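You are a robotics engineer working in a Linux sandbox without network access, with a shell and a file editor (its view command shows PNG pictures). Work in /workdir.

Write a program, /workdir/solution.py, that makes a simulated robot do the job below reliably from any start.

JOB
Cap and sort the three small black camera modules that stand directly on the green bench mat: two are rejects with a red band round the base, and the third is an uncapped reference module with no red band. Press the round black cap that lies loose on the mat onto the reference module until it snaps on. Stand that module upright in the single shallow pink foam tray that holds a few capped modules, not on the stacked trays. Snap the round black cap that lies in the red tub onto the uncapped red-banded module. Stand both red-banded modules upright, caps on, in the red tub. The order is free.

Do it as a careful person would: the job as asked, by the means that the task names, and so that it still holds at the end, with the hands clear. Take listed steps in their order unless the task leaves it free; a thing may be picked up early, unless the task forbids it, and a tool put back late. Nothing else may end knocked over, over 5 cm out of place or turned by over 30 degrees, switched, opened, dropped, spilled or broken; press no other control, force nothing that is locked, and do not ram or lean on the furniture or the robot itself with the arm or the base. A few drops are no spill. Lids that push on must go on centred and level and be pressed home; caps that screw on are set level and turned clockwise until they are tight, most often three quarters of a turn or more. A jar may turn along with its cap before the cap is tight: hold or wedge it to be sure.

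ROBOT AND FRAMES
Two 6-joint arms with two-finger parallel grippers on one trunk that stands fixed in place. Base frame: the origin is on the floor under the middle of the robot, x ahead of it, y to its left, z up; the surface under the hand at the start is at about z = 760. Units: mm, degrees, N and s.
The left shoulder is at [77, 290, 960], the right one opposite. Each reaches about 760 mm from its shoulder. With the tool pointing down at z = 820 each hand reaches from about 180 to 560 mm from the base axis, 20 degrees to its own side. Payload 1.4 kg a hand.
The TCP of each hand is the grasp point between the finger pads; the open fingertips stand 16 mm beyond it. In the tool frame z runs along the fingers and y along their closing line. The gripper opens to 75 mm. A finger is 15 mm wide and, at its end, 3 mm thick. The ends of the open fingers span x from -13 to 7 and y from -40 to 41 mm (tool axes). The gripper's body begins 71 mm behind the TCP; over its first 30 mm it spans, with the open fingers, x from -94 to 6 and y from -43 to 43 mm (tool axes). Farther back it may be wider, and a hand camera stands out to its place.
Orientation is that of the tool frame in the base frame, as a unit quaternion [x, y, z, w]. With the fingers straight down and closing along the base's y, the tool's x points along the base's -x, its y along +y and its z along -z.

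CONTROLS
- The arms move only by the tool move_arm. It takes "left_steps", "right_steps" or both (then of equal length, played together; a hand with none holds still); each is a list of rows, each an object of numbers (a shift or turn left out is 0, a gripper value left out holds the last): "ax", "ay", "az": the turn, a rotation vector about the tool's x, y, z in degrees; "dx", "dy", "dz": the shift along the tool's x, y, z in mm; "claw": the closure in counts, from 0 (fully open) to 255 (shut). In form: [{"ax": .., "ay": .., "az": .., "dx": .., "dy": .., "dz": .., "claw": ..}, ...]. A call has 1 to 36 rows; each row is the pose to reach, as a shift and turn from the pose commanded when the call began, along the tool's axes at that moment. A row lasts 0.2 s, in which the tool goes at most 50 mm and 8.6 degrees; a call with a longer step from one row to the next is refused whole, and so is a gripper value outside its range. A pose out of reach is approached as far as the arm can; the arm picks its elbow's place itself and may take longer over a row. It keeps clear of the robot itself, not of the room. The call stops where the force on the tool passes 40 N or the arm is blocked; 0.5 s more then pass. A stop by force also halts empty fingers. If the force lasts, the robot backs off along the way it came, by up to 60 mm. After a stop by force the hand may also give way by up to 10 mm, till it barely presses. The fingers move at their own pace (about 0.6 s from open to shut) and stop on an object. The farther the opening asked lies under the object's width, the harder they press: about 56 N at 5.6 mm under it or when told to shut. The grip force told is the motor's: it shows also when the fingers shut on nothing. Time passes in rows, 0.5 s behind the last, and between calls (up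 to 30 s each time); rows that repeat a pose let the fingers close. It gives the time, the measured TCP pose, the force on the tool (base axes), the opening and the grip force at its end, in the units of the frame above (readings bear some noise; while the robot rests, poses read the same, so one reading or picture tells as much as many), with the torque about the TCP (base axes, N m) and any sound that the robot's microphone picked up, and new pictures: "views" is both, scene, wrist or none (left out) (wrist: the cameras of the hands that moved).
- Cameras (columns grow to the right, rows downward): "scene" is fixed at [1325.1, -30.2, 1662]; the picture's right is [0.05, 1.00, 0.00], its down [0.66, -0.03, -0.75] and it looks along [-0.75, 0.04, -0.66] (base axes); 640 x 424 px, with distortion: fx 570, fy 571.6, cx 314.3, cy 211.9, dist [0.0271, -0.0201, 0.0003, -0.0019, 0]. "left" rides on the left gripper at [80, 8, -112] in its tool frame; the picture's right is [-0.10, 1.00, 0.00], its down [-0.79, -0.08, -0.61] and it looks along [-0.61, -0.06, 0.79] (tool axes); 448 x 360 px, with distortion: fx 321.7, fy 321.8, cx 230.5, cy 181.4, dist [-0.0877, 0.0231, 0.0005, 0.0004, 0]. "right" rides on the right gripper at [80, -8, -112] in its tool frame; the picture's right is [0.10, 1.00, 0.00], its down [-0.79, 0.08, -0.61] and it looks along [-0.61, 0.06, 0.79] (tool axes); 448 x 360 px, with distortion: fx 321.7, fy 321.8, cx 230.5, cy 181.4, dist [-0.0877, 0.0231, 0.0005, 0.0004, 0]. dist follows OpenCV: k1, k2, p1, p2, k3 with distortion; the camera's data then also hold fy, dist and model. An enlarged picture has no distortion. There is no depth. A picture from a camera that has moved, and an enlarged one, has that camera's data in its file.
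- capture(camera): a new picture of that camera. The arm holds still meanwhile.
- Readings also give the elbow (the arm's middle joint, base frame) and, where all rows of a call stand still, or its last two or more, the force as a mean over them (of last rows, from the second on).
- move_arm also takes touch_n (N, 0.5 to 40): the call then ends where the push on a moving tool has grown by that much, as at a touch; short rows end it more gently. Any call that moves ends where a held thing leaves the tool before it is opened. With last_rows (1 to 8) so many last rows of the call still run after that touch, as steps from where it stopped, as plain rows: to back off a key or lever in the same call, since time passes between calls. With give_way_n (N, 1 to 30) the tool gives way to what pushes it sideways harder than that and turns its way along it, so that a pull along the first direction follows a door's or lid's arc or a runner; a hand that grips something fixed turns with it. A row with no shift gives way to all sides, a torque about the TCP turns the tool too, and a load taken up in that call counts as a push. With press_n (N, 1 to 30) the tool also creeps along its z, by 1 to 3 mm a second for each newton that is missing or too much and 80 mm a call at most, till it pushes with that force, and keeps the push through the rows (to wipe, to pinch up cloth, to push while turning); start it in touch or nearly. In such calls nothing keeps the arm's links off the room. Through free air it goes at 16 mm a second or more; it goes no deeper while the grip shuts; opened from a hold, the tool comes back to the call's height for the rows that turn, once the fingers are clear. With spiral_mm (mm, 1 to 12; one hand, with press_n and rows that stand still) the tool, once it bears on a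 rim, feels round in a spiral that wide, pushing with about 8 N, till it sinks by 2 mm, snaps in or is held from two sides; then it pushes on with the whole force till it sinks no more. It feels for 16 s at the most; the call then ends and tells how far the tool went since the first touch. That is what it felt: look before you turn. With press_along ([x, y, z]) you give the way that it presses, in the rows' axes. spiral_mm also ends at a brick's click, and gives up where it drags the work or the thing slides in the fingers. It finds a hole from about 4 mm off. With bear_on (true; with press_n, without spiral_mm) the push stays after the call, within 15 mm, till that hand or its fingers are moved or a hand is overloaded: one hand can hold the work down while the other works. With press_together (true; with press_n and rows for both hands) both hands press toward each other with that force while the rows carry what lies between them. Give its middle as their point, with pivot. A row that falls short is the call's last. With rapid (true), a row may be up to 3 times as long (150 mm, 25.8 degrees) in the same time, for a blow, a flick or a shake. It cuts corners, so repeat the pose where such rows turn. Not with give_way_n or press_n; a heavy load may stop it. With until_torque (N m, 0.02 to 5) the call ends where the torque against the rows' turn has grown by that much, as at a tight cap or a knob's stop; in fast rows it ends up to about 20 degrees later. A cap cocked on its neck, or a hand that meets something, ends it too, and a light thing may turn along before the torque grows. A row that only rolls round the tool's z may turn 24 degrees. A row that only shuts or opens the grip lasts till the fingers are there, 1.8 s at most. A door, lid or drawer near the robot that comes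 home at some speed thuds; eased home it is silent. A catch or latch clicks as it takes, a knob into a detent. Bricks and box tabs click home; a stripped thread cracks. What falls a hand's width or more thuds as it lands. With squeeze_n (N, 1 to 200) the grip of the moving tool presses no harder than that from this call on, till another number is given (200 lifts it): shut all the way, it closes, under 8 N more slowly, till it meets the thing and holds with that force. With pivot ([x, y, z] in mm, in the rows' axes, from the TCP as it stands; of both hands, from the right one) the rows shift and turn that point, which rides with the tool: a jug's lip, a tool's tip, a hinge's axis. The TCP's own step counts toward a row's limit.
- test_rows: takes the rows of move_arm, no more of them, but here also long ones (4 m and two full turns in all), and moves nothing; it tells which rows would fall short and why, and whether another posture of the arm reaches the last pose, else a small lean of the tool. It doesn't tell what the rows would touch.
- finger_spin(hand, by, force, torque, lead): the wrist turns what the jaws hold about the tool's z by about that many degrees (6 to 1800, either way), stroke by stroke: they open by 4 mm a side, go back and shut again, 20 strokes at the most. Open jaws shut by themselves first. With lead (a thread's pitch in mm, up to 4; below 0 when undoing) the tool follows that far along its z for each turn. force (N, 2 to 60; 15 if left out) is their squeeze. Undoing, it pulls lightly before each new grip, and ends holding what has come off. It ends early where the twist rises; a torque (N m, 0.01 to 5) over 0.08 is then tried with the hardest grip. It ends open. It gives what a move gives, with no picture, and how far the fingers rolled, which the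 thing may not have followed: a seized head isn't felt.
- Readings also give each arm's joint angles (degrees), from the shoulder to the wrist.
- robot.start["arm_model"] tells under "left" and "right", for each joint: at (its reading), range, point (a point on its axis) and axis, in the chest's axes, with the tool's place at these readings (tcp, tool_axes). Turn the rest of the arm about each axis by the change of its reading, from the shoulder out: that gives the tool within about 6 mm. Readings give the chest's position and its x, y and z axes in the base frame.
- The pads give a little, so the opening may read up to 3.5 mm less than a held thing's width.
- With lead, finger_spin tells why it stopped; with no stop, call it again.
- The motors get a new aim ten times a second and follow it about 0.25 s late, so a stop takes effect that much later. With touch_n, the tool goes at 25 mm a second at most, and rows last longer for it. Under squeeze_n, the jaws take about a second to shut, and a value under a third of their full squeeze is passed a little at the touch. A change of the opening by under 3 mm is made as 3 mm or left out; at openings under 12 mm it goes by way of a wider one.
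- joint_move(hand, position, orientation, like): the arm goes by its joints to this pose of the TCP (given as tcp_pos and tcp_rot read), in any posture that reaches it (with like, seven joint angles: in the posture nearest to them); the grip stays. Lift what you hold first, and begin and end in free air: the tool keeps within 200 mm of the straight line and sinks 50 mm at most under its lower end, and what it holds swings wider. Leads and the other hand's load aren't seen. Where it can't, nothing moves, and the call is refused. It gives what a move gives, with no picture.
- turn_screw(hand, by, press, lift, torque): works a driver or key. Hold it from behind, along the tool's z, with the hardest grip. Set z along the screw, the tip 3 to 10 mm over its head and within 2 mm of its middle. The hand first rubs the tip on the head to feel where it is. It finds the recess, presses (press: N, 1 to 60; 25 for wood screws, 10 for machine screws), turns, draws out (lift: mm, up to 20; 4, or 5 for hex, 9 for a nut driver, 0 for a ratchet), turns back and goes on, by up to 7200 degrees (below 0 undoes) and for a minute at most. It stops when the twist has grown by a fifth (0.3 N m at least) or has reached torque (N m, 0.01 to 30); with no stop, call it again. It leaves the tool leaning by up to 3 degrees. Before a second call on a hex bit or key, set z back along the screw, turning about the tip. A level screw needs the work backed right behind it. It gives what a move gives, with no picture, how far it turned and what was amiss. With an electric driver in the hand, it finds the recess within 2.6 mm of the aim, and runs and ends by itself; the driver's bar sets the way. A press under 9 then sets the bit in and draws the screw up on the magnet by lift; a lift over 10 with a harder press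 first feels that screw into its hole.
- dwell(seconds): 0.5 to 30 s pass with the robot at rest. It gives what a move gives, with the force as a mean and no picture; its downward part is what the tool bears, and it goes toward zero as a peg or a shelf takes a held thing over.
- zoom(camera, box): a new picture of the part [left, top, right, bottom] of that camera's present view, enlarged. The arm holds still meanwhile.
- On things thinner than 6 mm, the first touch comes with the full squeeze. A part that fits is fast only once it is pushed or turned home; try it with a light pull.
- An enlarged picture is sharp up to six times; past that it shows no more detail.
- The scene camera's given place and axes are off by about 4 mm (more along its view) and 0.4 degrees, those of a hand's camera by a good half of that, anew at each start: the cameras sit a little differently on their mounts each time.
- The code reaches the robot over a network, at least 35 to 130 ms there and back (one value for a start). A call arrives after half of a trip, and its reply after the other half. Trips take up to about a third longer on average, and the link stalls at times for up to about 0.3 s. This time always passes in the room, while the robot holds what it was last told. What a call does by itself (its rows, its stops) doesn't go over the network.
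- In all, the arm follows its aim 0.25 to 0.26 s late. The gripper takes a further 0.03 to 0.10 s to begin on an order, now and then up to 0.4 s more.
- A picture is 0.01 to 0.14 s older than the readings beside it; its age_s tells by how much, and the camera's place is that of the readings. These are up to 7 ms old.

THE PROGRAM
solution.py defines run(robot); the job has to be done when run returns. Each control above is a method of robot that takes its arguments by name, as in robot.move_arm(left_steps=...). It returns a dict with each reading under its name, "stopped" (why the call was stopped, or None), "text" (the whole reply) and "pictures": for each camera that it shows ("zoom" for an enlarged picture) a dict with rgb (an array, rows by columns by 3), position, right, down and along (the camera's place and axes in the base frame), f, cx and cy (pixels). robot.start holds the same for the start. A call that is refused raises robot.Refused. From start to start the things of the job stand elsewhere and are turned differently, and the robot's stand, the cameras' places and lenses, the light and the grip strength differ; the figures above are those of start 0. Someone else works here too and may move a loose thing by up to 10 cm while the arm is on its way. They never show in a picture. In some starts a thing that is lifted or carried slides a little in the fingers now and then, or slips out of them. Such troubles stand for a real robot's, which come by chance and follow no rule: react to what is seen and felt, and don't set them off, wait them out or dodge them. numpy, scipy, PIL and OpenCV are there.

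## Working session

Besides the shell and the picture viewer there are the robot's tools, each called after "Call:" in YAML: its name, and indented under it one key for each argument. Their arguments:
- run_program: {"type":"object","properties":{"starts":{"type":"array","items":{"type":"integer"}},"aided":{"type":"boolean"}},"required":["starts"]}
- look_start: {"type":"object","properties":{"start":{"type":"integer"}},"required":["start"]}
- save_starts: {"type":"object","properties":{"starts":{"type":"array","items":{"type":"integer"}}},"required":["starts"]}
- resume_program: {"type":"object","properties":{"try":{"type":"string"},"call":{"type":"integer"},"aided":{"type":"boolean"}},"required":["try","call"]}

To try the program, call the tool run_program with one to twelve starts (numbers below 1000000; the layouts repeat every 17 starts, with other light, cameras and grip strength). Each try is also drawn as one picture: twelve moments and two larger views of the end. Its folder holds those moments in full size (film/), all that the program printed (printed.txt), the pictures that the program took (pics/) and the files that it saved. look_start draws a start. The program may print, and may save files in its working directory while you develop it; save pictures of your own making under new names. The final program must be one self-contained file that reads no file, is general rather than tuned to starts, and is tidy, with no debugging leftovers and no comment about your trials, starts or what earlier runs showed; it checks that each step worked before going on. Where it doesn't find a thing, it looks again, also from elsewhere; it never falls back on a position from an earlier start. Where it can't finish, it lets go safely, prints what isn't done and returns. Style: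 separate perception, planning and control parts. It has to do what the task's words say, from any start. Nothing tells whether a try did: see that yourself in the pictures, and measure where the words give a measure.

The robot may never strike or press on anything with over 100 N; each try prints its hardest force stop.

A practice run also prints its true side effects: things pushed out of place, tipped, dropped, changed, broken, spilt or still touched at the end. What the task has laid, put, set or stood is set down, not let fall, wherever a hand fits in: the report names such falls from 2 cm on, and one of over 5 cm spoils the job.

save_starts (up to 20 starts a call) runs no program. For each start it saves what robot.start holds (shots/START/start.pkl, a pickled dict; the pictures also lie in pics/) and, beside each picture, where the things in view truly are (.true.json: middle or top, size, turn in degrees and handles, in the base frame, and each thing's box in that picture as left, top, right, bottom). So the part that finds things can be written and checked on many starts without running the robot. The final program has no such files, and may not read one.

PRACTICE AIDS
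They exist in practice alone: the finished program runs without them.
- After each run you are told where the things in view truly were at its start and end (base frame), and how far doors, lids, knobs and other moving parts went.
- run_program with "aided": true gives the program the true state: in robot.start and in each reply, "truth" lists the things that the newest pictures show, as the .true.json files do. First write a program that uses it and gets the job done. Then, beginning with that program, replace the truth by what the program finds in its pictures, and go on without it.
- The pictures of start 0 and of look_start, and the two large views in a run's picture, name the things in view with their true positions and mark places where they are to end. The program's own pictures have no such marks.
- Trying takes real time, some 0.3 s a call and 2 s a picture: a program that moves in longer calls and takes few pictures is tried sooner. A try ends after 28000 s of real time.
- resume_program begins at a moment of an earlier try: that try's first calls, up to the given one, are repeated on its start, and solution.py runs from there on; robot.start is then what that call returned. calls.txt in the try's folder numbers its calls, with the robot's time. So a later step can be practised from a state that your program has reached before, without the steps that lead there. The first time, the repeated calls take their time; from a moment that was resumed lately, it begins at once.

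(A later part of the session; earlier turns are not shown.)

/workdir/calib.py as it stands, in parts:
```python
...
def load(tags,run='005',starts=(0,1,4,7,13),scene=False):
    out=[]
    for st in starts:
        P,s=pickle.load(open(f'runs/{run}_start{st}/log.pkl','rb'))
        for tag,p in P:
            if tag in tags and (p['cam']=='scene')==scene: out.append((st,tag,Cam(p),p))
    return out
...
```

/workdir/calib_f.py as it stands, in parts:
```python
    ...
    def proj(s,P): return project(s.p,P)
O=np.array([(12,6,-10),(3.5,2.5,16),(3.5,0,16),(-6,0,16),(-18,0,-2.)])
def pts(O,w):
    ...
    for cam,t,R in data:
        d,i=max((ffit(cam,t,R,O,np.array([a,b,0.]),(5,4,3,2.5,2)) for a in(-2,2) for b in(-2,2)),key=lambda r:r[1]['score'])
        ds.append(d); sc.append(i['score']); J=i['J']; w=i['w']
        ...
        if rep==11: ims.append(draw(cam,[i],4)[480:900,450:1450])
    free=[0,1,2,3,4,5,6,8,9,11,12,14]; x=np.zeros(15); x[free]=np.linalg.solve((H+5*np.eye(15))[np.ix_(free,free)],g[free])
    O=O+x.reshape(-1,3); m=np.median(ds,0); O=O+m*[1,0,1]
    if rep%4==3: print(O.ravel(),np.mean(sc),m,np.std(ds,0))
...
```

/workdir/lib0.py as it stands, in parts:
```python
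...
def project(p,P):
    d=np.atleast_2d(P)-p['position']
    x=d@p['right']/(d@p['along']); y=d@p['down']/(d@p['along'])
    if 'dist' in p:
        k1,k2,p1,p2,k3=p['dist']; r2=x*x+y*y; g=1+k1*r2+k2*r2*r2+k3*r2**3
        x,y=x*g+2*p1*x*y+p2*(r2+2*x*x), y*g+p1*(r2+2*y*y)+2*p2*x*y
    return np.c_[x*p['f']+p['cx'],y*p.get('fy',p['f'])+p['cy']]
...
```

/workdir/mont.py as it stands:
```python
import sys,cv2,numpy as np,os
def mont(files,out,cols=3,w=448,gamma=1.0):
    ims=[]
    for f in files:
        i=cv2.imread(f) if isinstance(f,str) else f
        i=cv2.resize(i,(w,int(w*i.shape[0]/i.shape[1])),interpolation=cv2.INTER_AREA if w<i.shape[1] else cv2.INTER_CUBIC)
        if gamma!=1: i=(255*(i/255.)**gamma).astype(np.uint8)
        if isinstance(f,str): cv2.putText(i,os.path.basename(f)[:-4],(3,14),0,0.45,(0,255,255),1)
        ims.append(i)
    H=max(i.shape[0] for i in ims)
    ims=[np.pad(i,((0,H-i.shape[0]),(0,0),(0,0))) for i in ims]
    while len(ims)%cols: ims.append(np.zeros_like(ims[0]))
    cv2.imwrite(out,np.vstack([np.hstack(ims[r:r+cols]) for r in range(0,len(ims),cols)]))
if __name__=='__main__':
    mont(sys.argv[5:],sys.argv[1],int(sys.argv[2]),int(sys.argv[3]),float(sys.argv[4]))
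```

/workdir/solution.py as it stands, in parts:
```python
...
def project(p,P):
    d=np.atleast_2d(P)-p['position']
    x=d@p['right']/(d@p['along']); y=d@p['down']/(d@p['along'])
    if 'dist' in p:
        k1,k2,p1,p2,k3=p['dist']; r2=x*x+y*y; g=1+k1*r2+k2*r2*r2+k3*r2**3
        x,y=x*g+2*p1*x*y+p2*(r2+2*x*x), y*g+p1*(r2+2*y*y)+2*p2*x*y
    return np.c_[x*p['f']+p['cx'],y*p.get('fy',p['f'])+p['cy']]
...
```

View /workdir/tmp/b.png

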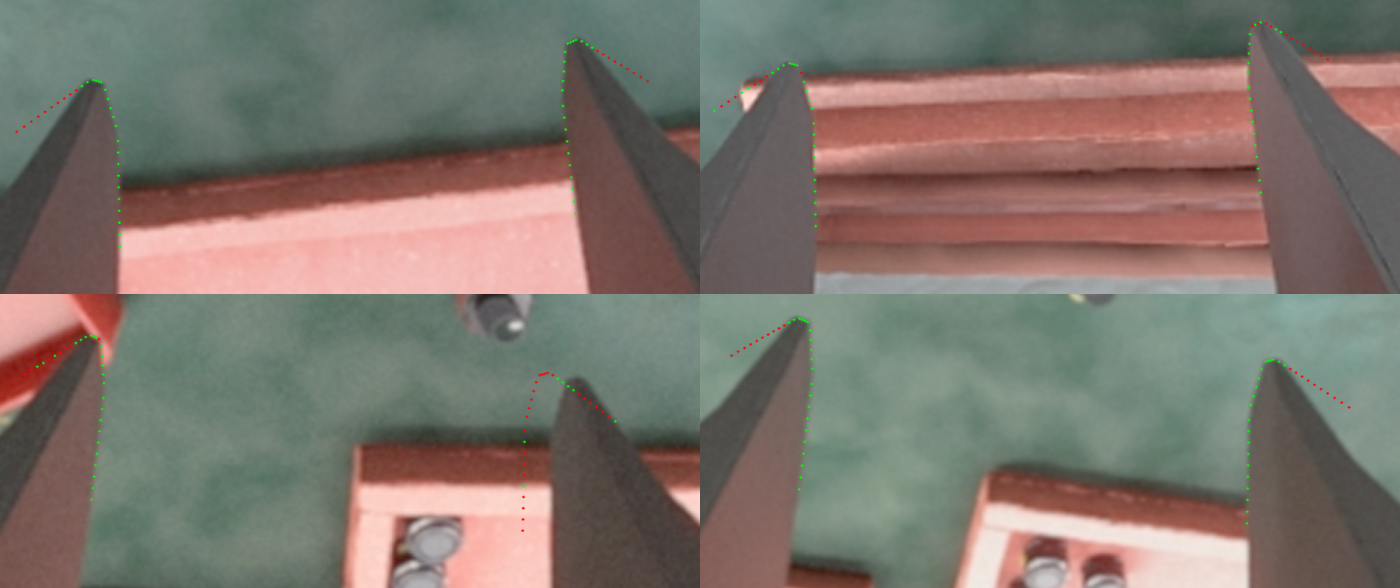

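```bash
cd /workdir; python3 - <<'E'
s=open('calib_f.py').read()
s=s.replace("O=np.array([(12,6,-10),(3.5,2.5,16),(3.5,0,16),(-6,0,16),(-18,0,-2.)])","O=np.array([(4,7,-10),(4.5,2.3,16),(4.5,0,16),(-5.7,0,16),(-19.4,0,0.)])")
s=s.replace("for a in(-2,2) for b in(-2,2))","for a,b,c in ([(0,0,0)]+[(a,b,c) for a in(-3,3) for b in(-3,3) for c in(-3,3)]))").replace("np.array([a,b,0.])","np.array([a,b,c*1.])")
s=s.replace("m=np.median(ds,0)","m=np.mean(ds,0)").replace("free=[0,1,2,3,4,5,6,8,9,11,12,14]","free=[0,1,3,4,5,6,8,9,11,12]")
open('calib_f.py','w').write(s)
E
python3 calib_f.py
```

```text
[  5.65   7.27 -10.22   5.81   2.58  15.48   5.44   0.    15.43  -5.37   0.    15.81 -19.17   0.    -0.22] 0.7469580017361905 [-0.07 -0.16 -0.15] [1.63 1.68 1.95]
[  5.85   7.18 -10.45   6.06   2.48  15.03   5.35   0.    15.36  -5.33   0.    15.6  -19.15   0.    -0.45] 0.7625307945565762 [ 0.01 -0.21 -0.02] [1.87 1.7  2.22]
[  5.79   7.18 -10.34   6.05   2.45  15.1    5.24   0.    15.5   -5.41   0.    15.7  -19.24   0.    -0.34] 0.7727120189075112 [-0.   -0.18  0.  ] [1.71 1.68 1.99]
[0.87 0.65 0.87 0.73 0.85 0.6  0.49 0.86 0.78 0.7  0.49 0.78 0.81 0.8  0.74 0.74 0.86 0.86 0.79 0.84 0.8  0.82 0.89 0.84 0.84 0.79 0.3  0.92 0.83 0.83 0.9  0.75 0.82 0.83]
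[[ 0.26  2.03  3.39 -2.58 -0.17  1.18 -2.21 -1.44  0.77  0.92  1.76 -3.94 -1.03 -2.11 -1.76  1.34  3.08 -0.56  0.92 -0.46 -2.66  0.14 -1.29  0.41 -0.16  1.82 -1.07  1.83 -1.14 -0.17 -1.3   2.08
   1.71  0.31]
 [ 1.35 -2.65 -0.89  2.41 -1.02 -1.33 -2.42  2.72 -1.04 -0.41  1.12  1.96 -0.92 -1.53 -3.1  -3.14 -0.84  2.92  0.59  0.18 -0.02  3.06  1.84 -0.94 -1.07 -0.2  -0.32  0.79 -1.6   0.18 -0.76 -2.64
   0.63  0.98]
 [-2.52 -1.88 -2.37  0.24  2.21  1.7   1.04  0.69  1.96  1.98  0.39  3.22  0.04  2.56 -1.16 -2.21 -2.1   1.83 -4.51  1.68  0.05  3.72  0.34 -1.52 -1.02 -2.97  1.96  0.96 -0.3   1.76 -1.95 -2.81
   0.46 -1.43]]
```

```bash
cd /workdir; python3 - <<'E'
exec(open('/workdir/lib0.py').read())
import json
from mont import mont
ims=[]
for st in (1,3,7,15):
    s=pickle.load(open(f'shots/{st}/start.pkl','rb')); p=s['pictures']['scene']
    T=json.load(open(f'shots/{st}/pics/000_scene.true.json'))['things']; t=[x for x in T if x['name']=='foam work tray'][0]
    a=np.radians(t['yaw']+90); Rz=np.array([[np.cos(a),-np.sin(a)],[np.sin(a),np.cos(a)]])
    if Rz[0,0]<0: Rz=-Rz
    X,Y=np.meshgrid(np.arange(-330,330),np.arange(-260,260),indexing='ij')
    P=np.c_[np.c_[X.ravel(),Y.ravel()]@Rz.T+t['top'][:2],np.full(X.size,788.)]
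    uv=project(p,P).reshape(*X.shape,2).astype(np.float32)
    im=cv2.remap(p['rgb'][:,:,::-1],uv[...,0],uv[...,1],cv2.INTER_LINEAR).copy()
    cv2.rectangle(im,(130,230),(390,430),(0,255,0),1)
    for k in range(-300,301,50):
        cv2.line(im,(250,330+k),(270,330+k),(255,255,0),1); cv2.line(im,(260+k,320),(260+k,340),(255,255,0),1)
    ims.append(im)
mont(ims,'tmp/b.png',4,390)
E
```

```text
(no output)
```

View /workdir/tmp/b.png

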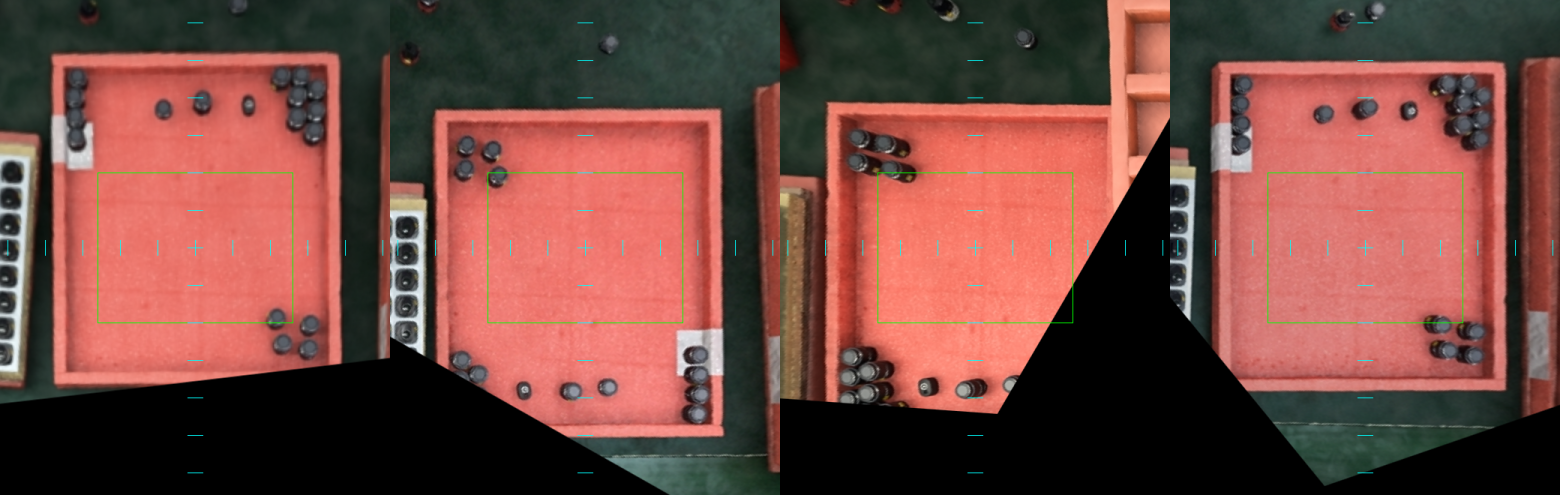

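```bash
mkdir -p /workdir/src; cd /workdir/src; cat > a_head.py <<'E'
"""Cap two camera modules, then sort all three into the foam tray and the red tub.

Perception fits outline models of the parts to enlarged pictures, planning chooses
hands, postures and free places, control moves the soft arms, and the job part
strings the steps together and checks each of them.  Units: mm, degrees, N.
"""
import itertools
import math
from dataclasses import dataclass

import cv2
import numpy as np
from scipy.spatial.transform import Rotation

UP = np.array([0.0, 0.0, 1.0])
MAT_Z = 760.0
CAP_SEAT = 11.0          # height of a seated cap's rim over the module's foot
TURRET_TOP = 20.0        # height of an uncapped module
TIP = 16.0               # the fingertips stand this far beyond the TCP
FULL_OPENING = 75.0


def unit(v):
    v = np.asarray(v, float)
    return v / np.maximum(np.linalg.norm(v, axis=-1, keepdims=True), 1e-12)


def turn(vector):
    """Rotation matrix of a rotation vector in radians."""
    return cv2.Rodrigues(np.asarray(vector, float))[0]


def turn_vector(matrix):
    return Rotation.from_matrix(matrix).as_rotvec()


def turn_onto(a, b):
    """The smallest rotation that takes direction a to direction b."""
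    return turn(unit(np.cross(a, b)) * math.radians(angle_between(a, b)))


def angle_between(a, b):
    return math.degrees(math.atan2(np.linalg.norm(np.cross(a, b)), np.dot(a, b)))


def heading(yaw):
    return np.array([math.cos(math.radians(yaw)), math.sin(math.radians(yaw)), 0.0])


def apart(a, b):
    """Distance in the plane of the bench."""
    return math.hypot(a[0] - b[0], a[1] - b[1])


E
cat > b_vision.py <<'E'
# --------------------------------------------------------------------------------------
# Perception: pictures and outline fitting
# --------------------------------------------------------------------------------------

class View:
    """A picture together with the camera that took it."""

    def __init__(self, picture):
        self.rgb = picture["rgb"]
        self.eye = np.array(picture["position"], float)
        axes = np.array([picture["right"], picture["down"], picture["along"]], float).T
        self.axes = Rotation.from_matrix(axes).as_matrix()
        self.focal = np.array([picture["f"], picture.get("fy", picture["f"])], float)
        self.centre = np.array([picture["cx"], picture["cy"]], float)
        self.dist = picture.get("dist")
        self.size = np.array(self.rgb.shape[1::-1])
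        self._tones = {}

    def project(self, points):
        local = (points - self.eye) @ self.axes
        xy = local[..., :2] / np.maximum(local[..., 2:], 1.0)
        if self.dist is not None:
            k1, k2, p1, p2, k3 = self.dist
            x, y = np.moveaxis(np.clip(xy, -1.3, 1.3), -1, 0)
            r2 = x * x + y * y
            gain = 1 + r2 * (k1 + r2 * (k2 + r2 * k3))
            xy = np.stack([x * gain + 2 * p1 * x * y + p2 * (r2 + 2 * x * x),
                           y * gain + p1 * (r2 + 2 * y * y) + 2 * p2 * x * y], -1)
        return xy * self.focal + self.centre

    def shows(self, points, margin=0):
        pixels = self.project(points)
        return np.all((pixels >= margin) & (pixels <= self.size - 1 - margin), -1)

    def scale(self, point):
        """Pixels per mm at a point."""
        return self.focal[0] / max((point - self.eye) @ self.axes[:, 2], 1.0)

    def at_height(self, point, z):
        """Where the line of sight through a point crosses the height z."""
        ray = point - self.eye
        return self.eye + ray * (z - self.eye[2]) / ray[2]

    def tone(self, sigma):
        if sigma not in self._tones:
            self._tones[sigma] = cv2.GaussianBlur(self.rgb.astype(np.float32) + 25, (0, 0), sigma)
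        return self._tones[sigma]

    def colours(self, points):
        """The picture's colours at a (rows, columns, 3) grid of points."""
        return sample(self.rgb.astype(np.float32), self.project(points))


def sample(image, pixels):
    pixels = pixels.astype(np.float32)
    return cv2.remap(image, pixels[..., 0], pixels[..., 1], cv2.INTER_LINEAR,
                     borderMode=cv2.BORDER_REPLICATE)


def edge_normals(view, points, tangents):
    pixels = view.project(points)
    along = unit(view.project(points + 0.1 * tangents) - pixels)
    return pixels, np.c_[-along[:, 1], along[:, 0]]


def find_edges(view, pixels, normals, reach, polarity):
    """Offset (pixels, along the normal) and weight of the likeliest edge near each pixel."""
    sigma = 0.8 if reach < 4 else 1.3
    steps = np.arange(-math.ceil(reach) - 2, math.ceil(reach) + 2.01, 0.5)
    line = pixels[:, None] + normals[:, None] * steps[:, None]
    along = np.c_[normals[:, 1], -normals[:, 0]][:, None]
    profile = sum(sample(view.tone(sigma), line + k * along) for k in (-1.5, 0, 1.5))
    slope = (profile[:, 2:] - profile[:, :-2]) / profile.mean((1, 2))[:, None, None]
    wrong_way = slope.sum(2) * polarity[:, None] < 0
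    strength = np.linalg.norm(slope, axis=2) * np.where(wrong_way, 0.1, 1.0)
    before, here, after = strength[:, :-2], strength[:, 1:-1], strength[:, 2:]
    steps = steps[2:-2]
    peak = (here > before) & (here >= after) & (np.abs(steps) <= reach)
    merit = np.where(peak, np.sqrt(here) * np.exp(-0.5 * (steps / (0.6 * reach)) ** 2), 0)
    best = np.arange(len(pixels)), merit.argmax(1)
    a, b, c = before[best], here[best], after[best]
    found = merit[best] > 0
    offset = steps[best[1]] + 0.25 * (a - c) / np.minimum(a - 2 * b + c, -1e-9)
    contrast = np.where(found, b * sigma, 0)
    return np.where(found, offset, 0), contrast ** 2 / (contrast ** 2 + 0.03 ** 2)


def align_step(view, points, tangents, polarity, motions, reach, stiffness, pull):
    """One robust least-squares step of an outline onto the picture's edges.

    motions holds, for each unknown, how it moves the points; stiffness and pull are
    the prior on the step.  Returns the step and how well each point then lies on an edge.
    """
    pixels, normals = edge_normals(view, points, tangents)
    offset, trust = find_edges(view, pixels, normals, reach, polarity)
    trust = trust * view.shows(points)
    slopes = np.array([((view.project(points + 1e-3 * m) - pixels) * normals).sum(1) * 1e3
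                       for m in motions]).T
    step = np.zeros(len(motions))
    for width in (0.6, 0.3, 0.3, 0.3):
        weight = trust / (1 + ((offset - slopes @ step) / (width * reach)) ** 2) ** 2
        step = np.linalg.solve(slopes.T @ (slopes * weight[:, None]) + np.diag(stiffness),
                               slopes.T @ (weight * offset) + stiffness * pull)
    return step, weight


@dataclass(frozen=True)
class Shape:
    """A round part: its circular edges and its solid profile."""
    rings: tuple             # radius, height, brightness step inward on the near side
    profile: tuple           # radius, height
    plain_rings: tuple       # the rings that are hard to mistake for others
    waist: float             # the height about which the rings lie


CAP = Shape(
    rings=((12.40, 0.0, 0), (12.14, 7.00, 1), (10.91, 7.54, -1), (10.54, 9.98, 0),
           (10.06, 10.67, 1), (9.32, 10.89, 0), (7.31, 10.91, 0), (6.37, 10.97, 0)),
    profile=((12.40, 0.0), (12.14, 7.00), (10.91, 7.54), (10.54, 9.98), (10.06, 10.67),
             (9.32, 10.89)),
    plain_rings=(1, 2), waist=7.0)
MODULE = Shape(
    rings=((13.00, 0.0, 0), (13.04, 7.11, 0), (12.75, 7.16, -1), (11.61, 7.81, -1),
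           (11.62, 9.72, 1), (11.21, 10.20, 0)),
    profile=((13.00, 0.0), (13.04, 7.11), (11.61, 7.81), (11.62, 9.72), (11.21, 10.20),
             (10.40, 10.80), (10.40, TURRET_TOP)),
    plain_rings=(0, 1, 2), waist=5.0)


@dataclass
class Fit:
    """A shape at a pose (middle of its foot, and its axis), and how well the picture agrees."""
    shape: Shape
    foot: np.ndarray
    axis: np.ndarray
    score: float = 0.0

    def frame(self, view):
        """Axes with x toward the camera and z along the part."""
        toward = view.eye - self.foot
        toward = unit(toward - self.axis * (toward @ self.axis))
        return np.c_[toward, np.cross(self.axis, toward), self.axis]

    def varied(self, view, tip=0.0, roll=0.0, nearer=0.0):
        """The pose tilted about its waist and moved along the line of sight."""
        axis = unit(self.frame(view) @ [tip, roll, 1.0])
        foot = self.foot + self.shape.waist * (self.axis - axis)
        return Fit(self.shape, foot + nearer * unit(view.eye - foot), axis)

    def hides(self, view, points, margin):
        """Which of the points lie behind this part."""
        distances = np.r_[0.5, 1, 2, np.arange(3, 48, 1.5)]
        rays = points[:, None] + unit(view.eye - points)[:, None] * distances[:, None]
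        local = (rays - self.foot) @ self.frame(view)
        radii, heights = np.array(self.shape.profile).T
        radius = np.interp(local[..., 2], heights, radii + margin, left=0, right=0)
        return (np.hypot(local[..., 0], local[..., 1]) < radius).any(1)

    def outline(self, view, count, plain=False, behind=None):
        """Visible edge points, their tangents and the expected sign of their contrast."""
        frame, rings = self.frame(view), np.array(self.shape.rings)
        chosen = rings[list(self.shape.plain_rings)] if plain else rings
        angle = np.tile((np.arange(count) + 0.5) * 2 * np.pi / count, len(chosen))
        radius, height, step = np.repeat(chosen, count, 0).T
        polarity = np.where(np.cos(angle) > 0.35, -step, 0)
        tangents = np.c_[-np.sin(angle), np.cos(angle), np.zeros(len(angle))]
        if not plain or 0 in self.shape.plain_rings:
            share = np.tile(np.linspace(0.2, 0.8, 4), 2)[:, None]
            flank = rings[0] * (1 - share) + rings[1] * share
            distance = max((view.eye - self.foot) @ frame[:, 0], 2 * rings[0, 0])
            angle = np.r_[angle, np.repeat([-1, 1], 4) * np.arccos(flank[:, 0] / distance)]
            radius, height = np.r_[radius, flank[:, 0]], np.r_[height, flank[:, 1]]
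            polarity = np.r_[polarity, np.zeros(8)]
            tangents = np.r_[tangents, np.tile(UP, (8, 1))]
        points = np.c_[radius * np.cos(angle), radius * np.sin(angle), height] @ frame.T + self.foot
        seen = ~self.hides(view, points, -0.12)
        if behind is not None:
            seen &= ~behind.hides(view, points, 0.4)
        return points[seen], tangents[seen] @ frame.T, polarity[seen]


def refine(view, fit, reaches, count=64, plain=False, behind=None, axis=None, axis_error=10.0):
    """Draw a fit onto the picture's edges, looking less far (mm) at each round."""
    expected = fit.axis if axis is None else axis
    stiffness = np.array([1e-3] * 3 + [1 / math.radians(axis_error) ** 2] * 2)
    for reach in reaches:
        points, tangents, polarity = fit.outline(view, count, plain, behind)
        if len(points) < count // 3:
            return Fit(fit.shape, fit.foot, fit.axis)
        across = fit.frame(view)[:, :2]
        motions = list(np.eye(3)) + [np.cross(a, points - fit.foot) for a in across.T]
        pull = np.r_[0, 0, 0, np.cross(fit.axis, expected) @ across]
        step, weight = align_step(view, points, tangents, polarity, motions,
                                  max(reach * view.scale(fit.foot), 1.5), stiffness, pull)
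        fit = Fit(fit.shape, fit.foot + step[:3], turn(across @ step[3:]) @ fit.axis, weight.mean())
    return fit


def match_outline(view, guess, radius, count, behind=None):
    """The best few sideways shifts of a guess, by the direction of the picture's edges."""
    scale = view.scale(guess.foot)
    shrink = min(1.0, 3.0 / scale)
    image = cv2.resize(np.log(view.tone(0.8)), None, fx=shrink, fy=shrink,
                       interpolation=cv2.INTER_AREA)
    gx, gy = cv2.Sobel(image, cv2.CV_32F, 1, 0) / 8, cv2.Sobel(image, cv2.CV_32F, 0, 1) / 8
    xx, yy, xy = (gx * gx).sum(2), (gy * gy).sum(2), (gx * gy).sum(2)
    span = int(radius * scale * shrink)
    pad = 2 * span + 1
    straight, slanted = (np.pad(m / (xx + yy + 0.03 ** 2), pad) for m in (xx - yy, 2 * xy))
    points, tangents, _ = guess.outline(view, 48, behind=behind)
    pixels, normals = edge_normals(view, points, tangents)
    pixels = np.round((pixels + 0.5) * shrink - 0.5).astype(int)
    pixels = np.clip(pixels, -span, np.array(image.shape[1::-1]) + span) + pad
    votes = np.zeros((2 * span + 1, 2 * span + 1), np.float32)
    for (u, v), (nx, ny) in zip(pixels, normals):
        window = np.s_[v - span:v + span + 1, u - span:u + span + 1]
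        votes += (nx * nx - ny * ny) * straight[window] + 2 * nx * ny * slanted[window]
    found = []
    for _ in range(count):
        v, u = np.unravel_index(votes.argmax(), votes.shape)
        shift = view.axes[:, :2] @ [u - span, v - span] / (scale * shrink)
        found.append(Fit(guess.shape, guess.foot + shift, guess.axis, votes[v, u] / max(len(pixels), 1)))
        cv2.circle(votes, (int(u), int(v)), 4, -1e3, -1)
    return found


def fit_part(view, guess, radius, behind=None, axis_error=10.0):
    """The pose of a part that lies within radius (mm) of the guess."""
    prior = dict(behind=behind, axis=guess.axis, axis_error=axis_error)
    tips = (-0.08, -0.04, 0.0, 0.04, 0.08) if axis_error > 2 else (0.0,)
    tries = []
    for shifted in match_outline(view, guess, radius, 4, behind):
        for nearer in (-4.0, 4.0):
            rough = refine(view, shifted.varied(view, nearer=nearer), (1.5, 1.2, 0.8, 0.5), 48,
                           plain=True, behind=behind, axis_error=0.1)
            if all(np.linalg.norm(rough.foot - other.foot) > 0.5 for other in tries):
                tries.append(rough)
    best = max((refine(view, rough.varied(view, tip), (0.6, 0.5, 0.4, 0.3), 36, **prior)
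                for rough in tries for tip in tips), key=lambda f: f.score)
    changes = [(0, 0, 0), (0, 0, 3), (0, 0, -3)]
    if axis_error > 2:
        changes += [(0.035, 0, 0), (-0.035, 0, 0), (0, 0.035, 0), (0, -0.035, 0)]
    for _ in range(3):
        last = best.score
        best = max((refine(view, best.varied(view, *change), (0.5, 0.4, 0.35, 0.3, 0.3), **prior)
                    for change in changes), key=lambda f: f.score)
        if best.score < last + 0.03:
            break
    return best


FINGER_OUTLINE = np.array([(5.8, 7.2, -10.0), (6.1, 2.45, 15.5), (5.3, 0.0, 15.9),
                           (-5.4, 0.0, 16.1), (-19.2, 0.0, 0.0)])


def fit_fingers(view, tcp, tool, opening):
    """How far (tool axes) the fingertips appear from where the camera's mount puts them."""
    points, tangents = [], []
    for mirror in ([1, 1, 1], [1, -1, 1]):
        corners = (FINGER_OUTLINE + [0, opening / 2, 0]) * mirror
        for a, b, count in zip(corners, corners[1:], (12, 4, 5, 10)):
            points += [a + (b - a) * (k + 0.75) / (count + 0.5) for k in range(count)]
            tangents += [unit(b - a)] * count
    points, tangents = tcp + np.array(points) @ tool.T, np.array(tangents) @ tool.T
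    results = []
    for start in itertools.product((-3.5, 0.0, 3.5), repeat=3):
        shift = np.array(start)
        for reach in (2.2, 1.8, 1.3, 1.0, 0.8, 0.6):
            step, weight = align_step(view, points + tool @ shift, tangents, np.zeros(len(points)),
                                      tool.T, max(reach * view.scale(tcp), 1.5), np.full(3, 0.05), 0)
            shift = shift + step
        results.append((shift, weight.mean()))
    return max(results, key=lambda r: r[1])


E
cat > d_control.py <<'E'
# --------------------------------------------------------------------------------------
# Control
# --------------------------------------------------------------------------------------

class Trouble(Exception):
    """A step did not work out; the job looks at the bench again and goes on from there."""


class Arm:
    """One soft arm with its hand camera.

    Poses are those of the readings, turned about the TCP by the lean that the hand
    camera has measured, so that z is truly upright.
    """

    FRICTION = np.array([0.22, 0.66, 0.42, 0.27, 0.30, 0.36])   # degrees a joint trails its aim
    STIFFNESS = np.array([80.0, 80.0, 80.0, 10.0, 10.0, 10.0])  # N m per radian

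    def __init__(self, robot, side):
        self.robot, self.side = robot, side
        self.chain = Chain(robot.start, side)
        self.lens = View(robot.start["pictures"][side])
        self.lean = np.eye(3)
        self.mount = None                 # correction of the camera's place, tool axes
        self.offset = np.zeros(3)         # this arm's frame less the scene camera's
        self.trail = np.array([-self.FRICTION, self.FRICTION])
        self.read(robot.start)
        self.lens.eye = (self.lens.eye - self.tcp) @ self.read_tool
        self.lens.axes = self.read_tool.T @ self.lens.axes
        self.aim = self.tcp, self.read_tool
        self.anchored = True

    def read(self, reply):
        self.tcp = np.array(reply[self.side + "_tcp_pos"], float)
        self.read_tool = Rotation.from_quat(reply[self.side + "_tcp_rot"]).as_matrix()
        self.joints = np.array(reply[self.side + "_joint angles"], float)[Chain.JOINTS]
        self.force = np.array(reply[self.side + "_wrist_force"], float)
        self.opening = reply[self.side + "_width"]
        self.text = reply["text"]

    @property
    def tool(self):
        return self.lean @ self.read_tool

    def send(self, poses, opening=None, **options):
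        """Command a list of poses (in the readings' frame), one a row."""
        for first in range(0, len(poses), 36):
            origin, axes = self.aim
            rows = []
            for position, rotation in poses[first:first + 36]:
                values = np.r_[(position - origin) @ axes, np.degrees(turn_vector(axes.T @ rotation))]
                rows.append(dict(zip(("dx", "dy", "dz", "ax", "ay", "az"), map(float, values))))
                if opening is not None:
                    rows[-1]["claw"] = round(255 * (1 - opening / FULL_OPENING))
            reply = self.robot.move_arm(**{self.side + "_steps": rows}, **options)
            self.read(reply)
            self.aim = position, rotation
            log_move(self, reply)  #DBG
            if reply["stopped"] or "out of reach" in reply["text"]:
                self.aim, self.anchored = (self.tcp, self.read_tool), False
                raise Trouble(f"the {self.side} arm stopped short: {reply['stopped'] or 'out of reach'}")

    def anchor(self):
        """In free air, make the commanded pose known again after a call that stopped short."""
        pose = self.tcp, self.read_tool
        self.read(self.robot.joint_move(
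            hand=self.side, position=pose[0].tolist(),
            orientation=Rotation.from_matrix(pose[1]).as_quat().tolist()))
        self.aim, self.anchored = pose, True

    def follow(self, path, opening=None, free=True, force=None):
        """Follow a list of poses, one a row, leading each joint by what friction holds it back."""
        joints = self.chain.solve(self.tcp, self.read_tool, self.joints)[0]
        last_aim = self.chain.solve(*self.aim, joints)[0]
        lead = np.clip(last_aim - joints, *self.trail)
        run = np.zeros(6)
        poses = []
        for position, tool in path:
            goal, miss = self.chain.solve(position, self.lean.T @ tool, joints)
            if miss > 1.0:
                raise Trouble(f"a pose is out of the {self.side} arm's reach")
            change, joints = goal - joints, goal
            lead = np.clip(lead + 6 * change, *self.trail)
            run = np.where(run * change < -1e-3, change, run + change)
            aim = goal + lead
            if force is not None:
                aim = aim + np.degrees(self.chain.torques(goal, force) / self.STIFFNESS)
            poses += self.chain.between(last_aim, aim)
            last_aim = aim
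        self.send(poses, opening)
        if free and self.anchored:
            lag = last_aim - self.chain.solve(self.tcp, self.read_tool, self.joints)[0]
            for j in np.flatnonzero(np.abs(run) > 0.8):
                way = int(run[j] > 0)
                seen = np.clip(lag[j] * np.sign(run[j]), 0.0, 2.5 * self.FRICTION[j])
                self.trail[way, j] += 0.3 * (seen * np.sign(run[j]) - self.trail[way, j])
        log_follow(self, path[-1])  #DBG

    def move(self, *stops, speed=120.0, **options):
        """Go in straight lines through the stops, each a TCP position and a tool orientation."""
        path, (position, tool) = [], (self.tcp, self.tool)
        for goal, goal_tool in stops:
            twist = turn_vector(goal_tool @ tool.T)
            rows = math.ceil(max(np.linalg.norm(goal - position) / (0.2 * speed),
                                 math.degrees(np.linalg.norm(twist)) / 5, 1))
            for share in np.arange(1, rows + 1) / rows:
                share -= 0.4 * math.sin(2 * math.pi * share) / (2 * math.pi)
                path.append((position + share * (goal - position), turn(share * twist) @ tool))
            position, tool = goal, goal_tool
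        self.follow(path, **options)

    def grip(self, opening, **options):
        self.send([self.aim] * 5, opening, **options)

    def correct(self, view):
        """Put a hand camera's picture into this arm's upright frame."""
        eye = view.eye - self.tcp - (0 if self.mount is None else self.read_tool @ self.mount)
        view.eye, view.axes = self.tcp + self.lean @ eye, self.lean @ view.axes
        return view

    def look(self, point, radius):
        """An enlarged picture of what lies within radius of a point."""
        local = (point - self.tcp) @ self.tool + (0 if self.mount is None else self.mount)
        return self.correct(enlarge(self.robot, self.side, self.lens, local, radius))

    def level_by(self, fit):
        """Learn the hand's lean from a part that stands upright; returns its foot after that."""
        change = turn_onto(fit.axis, UP)
        self.lean = change @ self.lean
        return self.tcp + change @ (fit.foot - self.tcp)


def enlarge(robot, camera, view, point, radius):
    """An enlarged picture, from a camera placed as in view, of a ball round the point."""
    half_height = min(radius * view.scale(point), view.size[1] / 2)
    half = half_height * view.size / view.size[1]
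    middle = np.clip(view.project(point), half, view.size - half)
    box = [int(round(v)) for v in np.r_[middle - half, middle + half]]
    return View(robot.zoom(camera=camera, box=box)["pictures"]["zoom"])


E
cat > c_chain.py <<'E'
# --------------------------------------------------------------------------------------
# Planning
# --------------------------------------------------------------------------------------

class Chain:
    """The kinematics of one arm."""

    JOINTS = [0, 1, 3, 4, 5, 6]
    WEIGHTS = np.array([1.0, 1.0, 1.0, 4.0, 4.0, 4.0])

    def __init__(self, start, side):
        model = start["arm_model"][side]
        chest, origin = np.array(start["chest axes"], float), np.array(start["chest position"], float)
        self.home = np.array(model["at"])[self.JOINTS]
        self.limits = np.array(model["range"])[self.JOINTS].T
        self.points = np.array(model["point"])[self.JOINTS] @ chest + origin
        self.axes = unit(np.array(model["axis"])[self.JOINTS] @ chest)
        self.tcp = np.array(model["tcp"]) @ chest + origin
        self.tool = Rotation.from_matrix((np.array(model["tool_axes"]) @ chest).T).as_matrix()
        self.shoulder = self.points[0]

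    def forward(self, joints):
        """The TCP, the tool's axes and their change (mm, degrees) per degree of each joint."""
        rotation, shift, points, axes = np.eye(3), np.zeros(3), [], []
        for axis, point, angle in zip(self.axes, self.points, np.radians(joints - self.home)):
            points.append(rotation @ point + shift)
            axes.append(rotation @ axis)
            rotation = rotation @ turn(axis * angle)
            shift = points[-1] - rotation @ point
        tcp, axes = rotation @ self.tcp + shift, np.array(axes)
        jacobian = np.r_[np.radians(np.cross(axes, tcp - np.array(points))).T, axes.T]
        return tcp, rotation @ self.tool, jacobian

    def solve(self, position, tool, joints):
        """Joint angles for a pose, and by how much they miss it."""
        for _ in range(60):
            tcp, axes, jacobian = self.forward(joints)
            error = np.r_[position - tcp, np.degrees(turn_vector(tool @ axes.T))] * self.WEIGHTS
            if np.abs(error).max() < 0.01:
                break
            jacobian = jacobian * self.WEIGHTS[:, None]
            step = np.linalg.solve(jacobian.T @ jacobian + 0.01 * np.eye(6), jacobian.T @ error)
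            joints = np.clip(joints + step * min(1.0, 15 / max(np.abs(step).max(), 1e-9)), *self.limits)
        return joints, np.linalg.norm(error)

    def torques(self, joints, force):
        """Joint torques (N m) that make the TCP push with a force."""
        return np.degrees(self.forward(joints)[2][:3]).T @ force / 1000

    def between(self, a, b):
        """Poses from joint angles a (left out) to b, in steps that a row allows."""
        (p, r, _), (q, s, _) = self.forward(a), self.forward(b)
        rows = math.ceil(max(np.linalg.norm(q - p) / 46,
                             math.degrees(np.linalg.norm(turn_vector(s @ r.T))) / 8, 1))
        return [self.forward(a + (b - a) * k / rows)[:2] for k in range(1, rows)] + [(q, s)]

    def bearing(self, point):
        return math.degrees(math.atan2(*(point - self.shoulder)[1::-1]))


def tool_axes(yaw, pitch=0.0):
    """Fingers down, the camera looking out along yaw, the fingers tipped that way by pitch."""
    return turn(math.radians(yaw) * UP) @ turn([0, -math.radians(pitch), 0]) @ np.diag([-1.0, 1.0, -1.0])


E
cat > z_debug.py <<'E'
import pickle
np.set_printoptions(suppress=True, precision=2, linewidth=200)
_LOG = open("dbg.txt", "w", buffering=1)
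_REC = []
def note(*a):
    print(*[round(float(x), 2) if isinstance(x, (float, np.floating)) else x for x in a], file=_LOG)
def log_move(arm, reply):
    extra = [l for l in reply["text"].split("\n") if not l.startswith(("left_", "right_", "chest", "time_s")) and "joints allow" not in l]
    if extra or reply["stopped"]:
        note("   !!", reply["time_s"], extra, reply["stopped"])
    _REC.append(("move", arm.side, arm.aim, {k: v for k, v in reply.items() if k != "pictures"}))
    arm.time = reply["time_s"]
def log_follow(arm, goal):
    note("    mv", arm.side[0], arm.time, goal[0].round(1), "err", (arm.tcp - goal[0]).round(1), np.degrees(turn_vector(arm.tool @ goal[1].T)).round(1), "F", arm.force, "w", arm.opening)
def keep(tag, view, **kw):
    v = View.__new__(View); v.__dict__.update(view.__dict__); v._tones = {}
    kw = {k: (dict(shape="CAP" if x.shape is CAP else "MODULE", foot=x.foot, axis=x.axis, score=x.score) if isinstance(x, Fit) else x) for k, x in kw.items()}
    _REC.append(("view", tag, dict(v.__dict__), kw))
    return len(_REC) - 1
def truth_things(s):
    T = s['truth']; out = {}
    caps = [t for t in T if t['name'] == 'round cap']
    for t in T:
        c = t.get('centre')
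        if t['name'] == 'reference module': out['ref'] = np.r_[c[:2], 760.]
        if t['name'].startswith('red-banded'):
            out['ngcap' if any(apart(x['centre'], c) < 3 for x in caps) else 'ng'] = np.r_[c[:2], 760.]
        if t['name'] == 'round cap' and c[2] < 768: out['cap'] = np.r_[c[:2], 760.]
        if t['name'] == 'round cap' and 768 < c[2] < 772: out['tubcap'] = np.r_[c[:2], 764.]
    return out
_run = run
def run(robot):
    try:
        _run(robot)
    finally:
        pickle.dump(_REC, open("rec.pkl", "wb"))
E
cat > x_exp1.py <<'E'
def prepare(arm, P):
    tool = tool_axes(arm.chain.bearing(P))
    arm.move((P + UP * 120, tool))
    arm.move((P + UP * 55, tool), opening=42)
    v = arm.look(arm.tcp + arm.tool[:, 2] * 8, 30)
    arm.mount, sc = fit_fingers(v, arm.tcp, arm.tool, arm.opening)
    note("fingers", arm.mount, sc, keep("fingers", v))
    return tool

def see(arm, shape, P, rad=20):
    v = arm.look(P + UP * 8, rad + 16); f = fit_part(v, Fit(shape, P, UP), rad)
    note("see", f.foot, np.degrees(f.axis[:2]), f.score, keep("see", v, a=f))
    return f

def pair(arm, held, M, tag=""):
    g = Fit(CAP, arm.tcp + arm.tool @ held[0], arm.tool @ held[1])
    v = arm.look((g.foot + M) / 2 + UP * 5, 24)
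    c = fit_part(v, g, 6); m = fit_part(v, Fit(MODULE, M, UP), 6, behind=c, axis_error=0.1)
    note("pair", tag, "rel", c.foot - m.foot, "cap in tool", (c.foot - arm.tcp) @ arm.tool, "tilt", np.degrees(c.axis[:2]), "M", m.foot, c.score, m.score, keep("pair", v, a=c, b=m))
    return c, m

def run(robot):
    T = truth_things(robot.start)
    L, R = Arm(robot, "left"), Arm(robot, "right")
    R.move((np.array([300, -330, 950.]), tool_axes(0)))
    arm = L
    tool = prepare(arm, T["ref"])
    M = arm.level_by(see(arm, MODULE, T["ref"])); arm.move((M + UP * 48, tool))
    M = arm.level_by(see(arm, MODULE, M, 6)); mtool = tool; mlean = arm.lean
    o = robot.test_rows(left_steps=[dict(dz=-20), dict(dz=-20, ay=50)]); note(o)
    P = T["cap"] + M - T["ref"]; tool = tool_axes(arm.chain.bearing(P))
    arm.move((arm.tcp + UP * 15, mtool), (P + UP * 60, tool), (P + UP * 45, tool))
    P = arm.level_by(see(arm, CAP, P)); arm.move((P + UP * 32, tool), speed=40)
    P = arm.level_by(see(arm, CAP, P, 6)); arm.move((P + UP * 17, tool), speed=40)
    f = see(arm, CAP, P, 6); note("cap in tool", (f.foot - arm.tcp) @ arm.tool)
    arm.grip(0); note("grip", arm.opening)
    f = see(arm, CAP, P, 6); note("cap in tool", (f.foot - arm.tcp) @ arm.tool)
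    arm.move((arm.tcp + UP * 35, tool), speed=60)
    f = see(arm, CAP, f.foot + UP * 35, 6); held = (f.foot - arm.tcp) @ arm.tool, f.axis @ arm.tool; note("held", *held)
    arm.lean = mlean
    tool = turn_onto(mtool @ held[1], UP) @ mtool
    at = lambda z, d=0: (M + UP * z + d - tool @ held[0], tool)
    arm.move(at(38))
    for off in ((3.0, 0), (0, 2.0), (-2.0, 0), (1.2, 0), (0, 0)):
        d = np.array([*off, 0.])
        arm.move(at(34, d), at(23, d), speed=40)
        c, m = pair(arm, held, M, f"hover {off}"); M = m.foot
        held = (c.foot - arm.tcp) @ arm.tool, c.axis @ arm.tool
        for z in (17, 13):
            arm.move(at(z, d), speed=20, free=False); c, m = pair(arm, held, M, f"z {z}")
        M = m.foot
    for F in (3, 6, 9, 12, 15, 18, 22, 26):
        arm.follow([at(11)] * 2, free=False, force=-UP * F); c, m = pair(arm, held, M, f"F {F}")
        note("lag", arm.chain.solve(*arm.aim, arm.joints)[0] - arm.joints, "tau", arm.chain.torques(arm.joints, -arm.force))
        if "click" in arm.text or "snap" in arm.text: break
    arm.move(at(12), speed=20, free=False); pair(arm, held, M, "rest")
    arm.move(at(26), speed=40); pair(arm, held, M + UP * 15, "lifted")
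    arm.move(at(10), speed=20, free=False); arm.grip(40); arm.move(at(50))
    pair(arm, ((M + UP * 11 - arm.tcp) @ arm.tool, UP @ arm.tool), M, "after")
    # two things in one pose, for scale
    L.move((np.array([300, 330, 950.]), tool_axes(0)))
    P = (T["ng"] + T["ngcap"]) / 2; prepare(R, P + [0, 0, 30])
    a = see(R, MODULE, T["ng"]); b = see(R, CAP, T["ngcap"] + UP * 11)
    note("distance", np.linalg.norm(a.foot - (b.foot - 11 * b.axis)), np.linalg.norm(T["ng"] - T["ngcap"]))
E
cd ..; cat src/a_head.py src/b_vision.py src/c_chain.py src/d_control.py src/x_exp1.py src/z_debug.py > solution.py; python3 -m py_compile solution.py
```

```text
(no output)
```

Call:
run_program:
  starts: [0]
  aided: true

```text
start 0: the program ran to its end; ended at 75 s after 79 calls; force stops 0; side effects: reference module/cap tipped; picture: runs/006_start0/film.png
truly, at the start (base frame, mm): reference module middle [267.0, 84.0, 770.0], turned 11.0 degrees; foam work tray top [650.0, 99.0, 768.0], turned -90.0 degrees; red-banded reject module middle [376.0, -73.0, 770.0], turned -65.0 degrees; reject tub top [305.0, -185.0, 763.0], turned -81.0 degrees; red-banded reject module middle [300.0, -100.0, 770.0], turned -90.0 degrees; round cap middle [305.0, -185.0, 770.0], turned -81.0 degrees; reject tub middle [305.0, -185.0, 777.0], turned -81.0 degrees; round cap middle [360.0, 150.0, 766.0], turned -90.0 degrees; round cap middle [300.0, -100.0, 777.0], turned -90.0 degrees; round cap middle [507.0, -51.0, 785.0], turned 80.0 degrees; camera module middle [507.0, -51.0, 778.0], turned 80.0 degrees; round cap middle [539.0, -53.0, 785.0], turned -140.0 degrees; round cap middle [514.0, -16.0, 785.0], turned -150.0 degrees; camera module middle [539.0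, -53.0, 778.0], turned -140.0 degrees; camera module middle [514.0, -16.0, 778.0], turned -150.0 degrees; round cap middle [548.0, -8.0, 785.0], turned -145.0 degrees
truly, at the end (base frame, mm): reference module middle [263.0, 89.0, 770.0], turned 18.0 degrees; foam work tray top [650.0, 99.0, 768.0], turned -90.0 degrees; red-banded reject module middle [376.0, -73.0, 770.0], turned -65.0 degrees; reject tub top [305.0, -185.0, 763.0], turned -81.0 degrees; red-banded reject module middle [300.0, -100.0, 770.0], turned -90.0 degrees; round cap middle [300.0, -100.0, 777.0], turned -90.0 degrees; round cap middle [305.0, -185.0, 770.0], turned -81.0 degrees; reject tub middle [305.0, -185.0, 777.0], turned -81.0 degrees; round cap middle [507.0, -51.0, 785.0], turned 80.0 degrees; camera module middle [507.0, -51.0, 778.0], turned 80.0 degrees; round cap middle [280.0, 60.0, 766.0], turned 115.0 degrees; round cap middle [514.0, -16.0, 785.0], turned -150.0 degrees; camera module middle [514.0, -16.0, 778.0], turned -150.0 degrees; round cap middle [539.0, -53.0, 785.0], turned -140.0 degrees; camera module middle [539.0, -53.0, 778.0], turned -140.0 degrees; round cap middle [548.0, -8.0, 785.0], turned -145.0 degrees
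```

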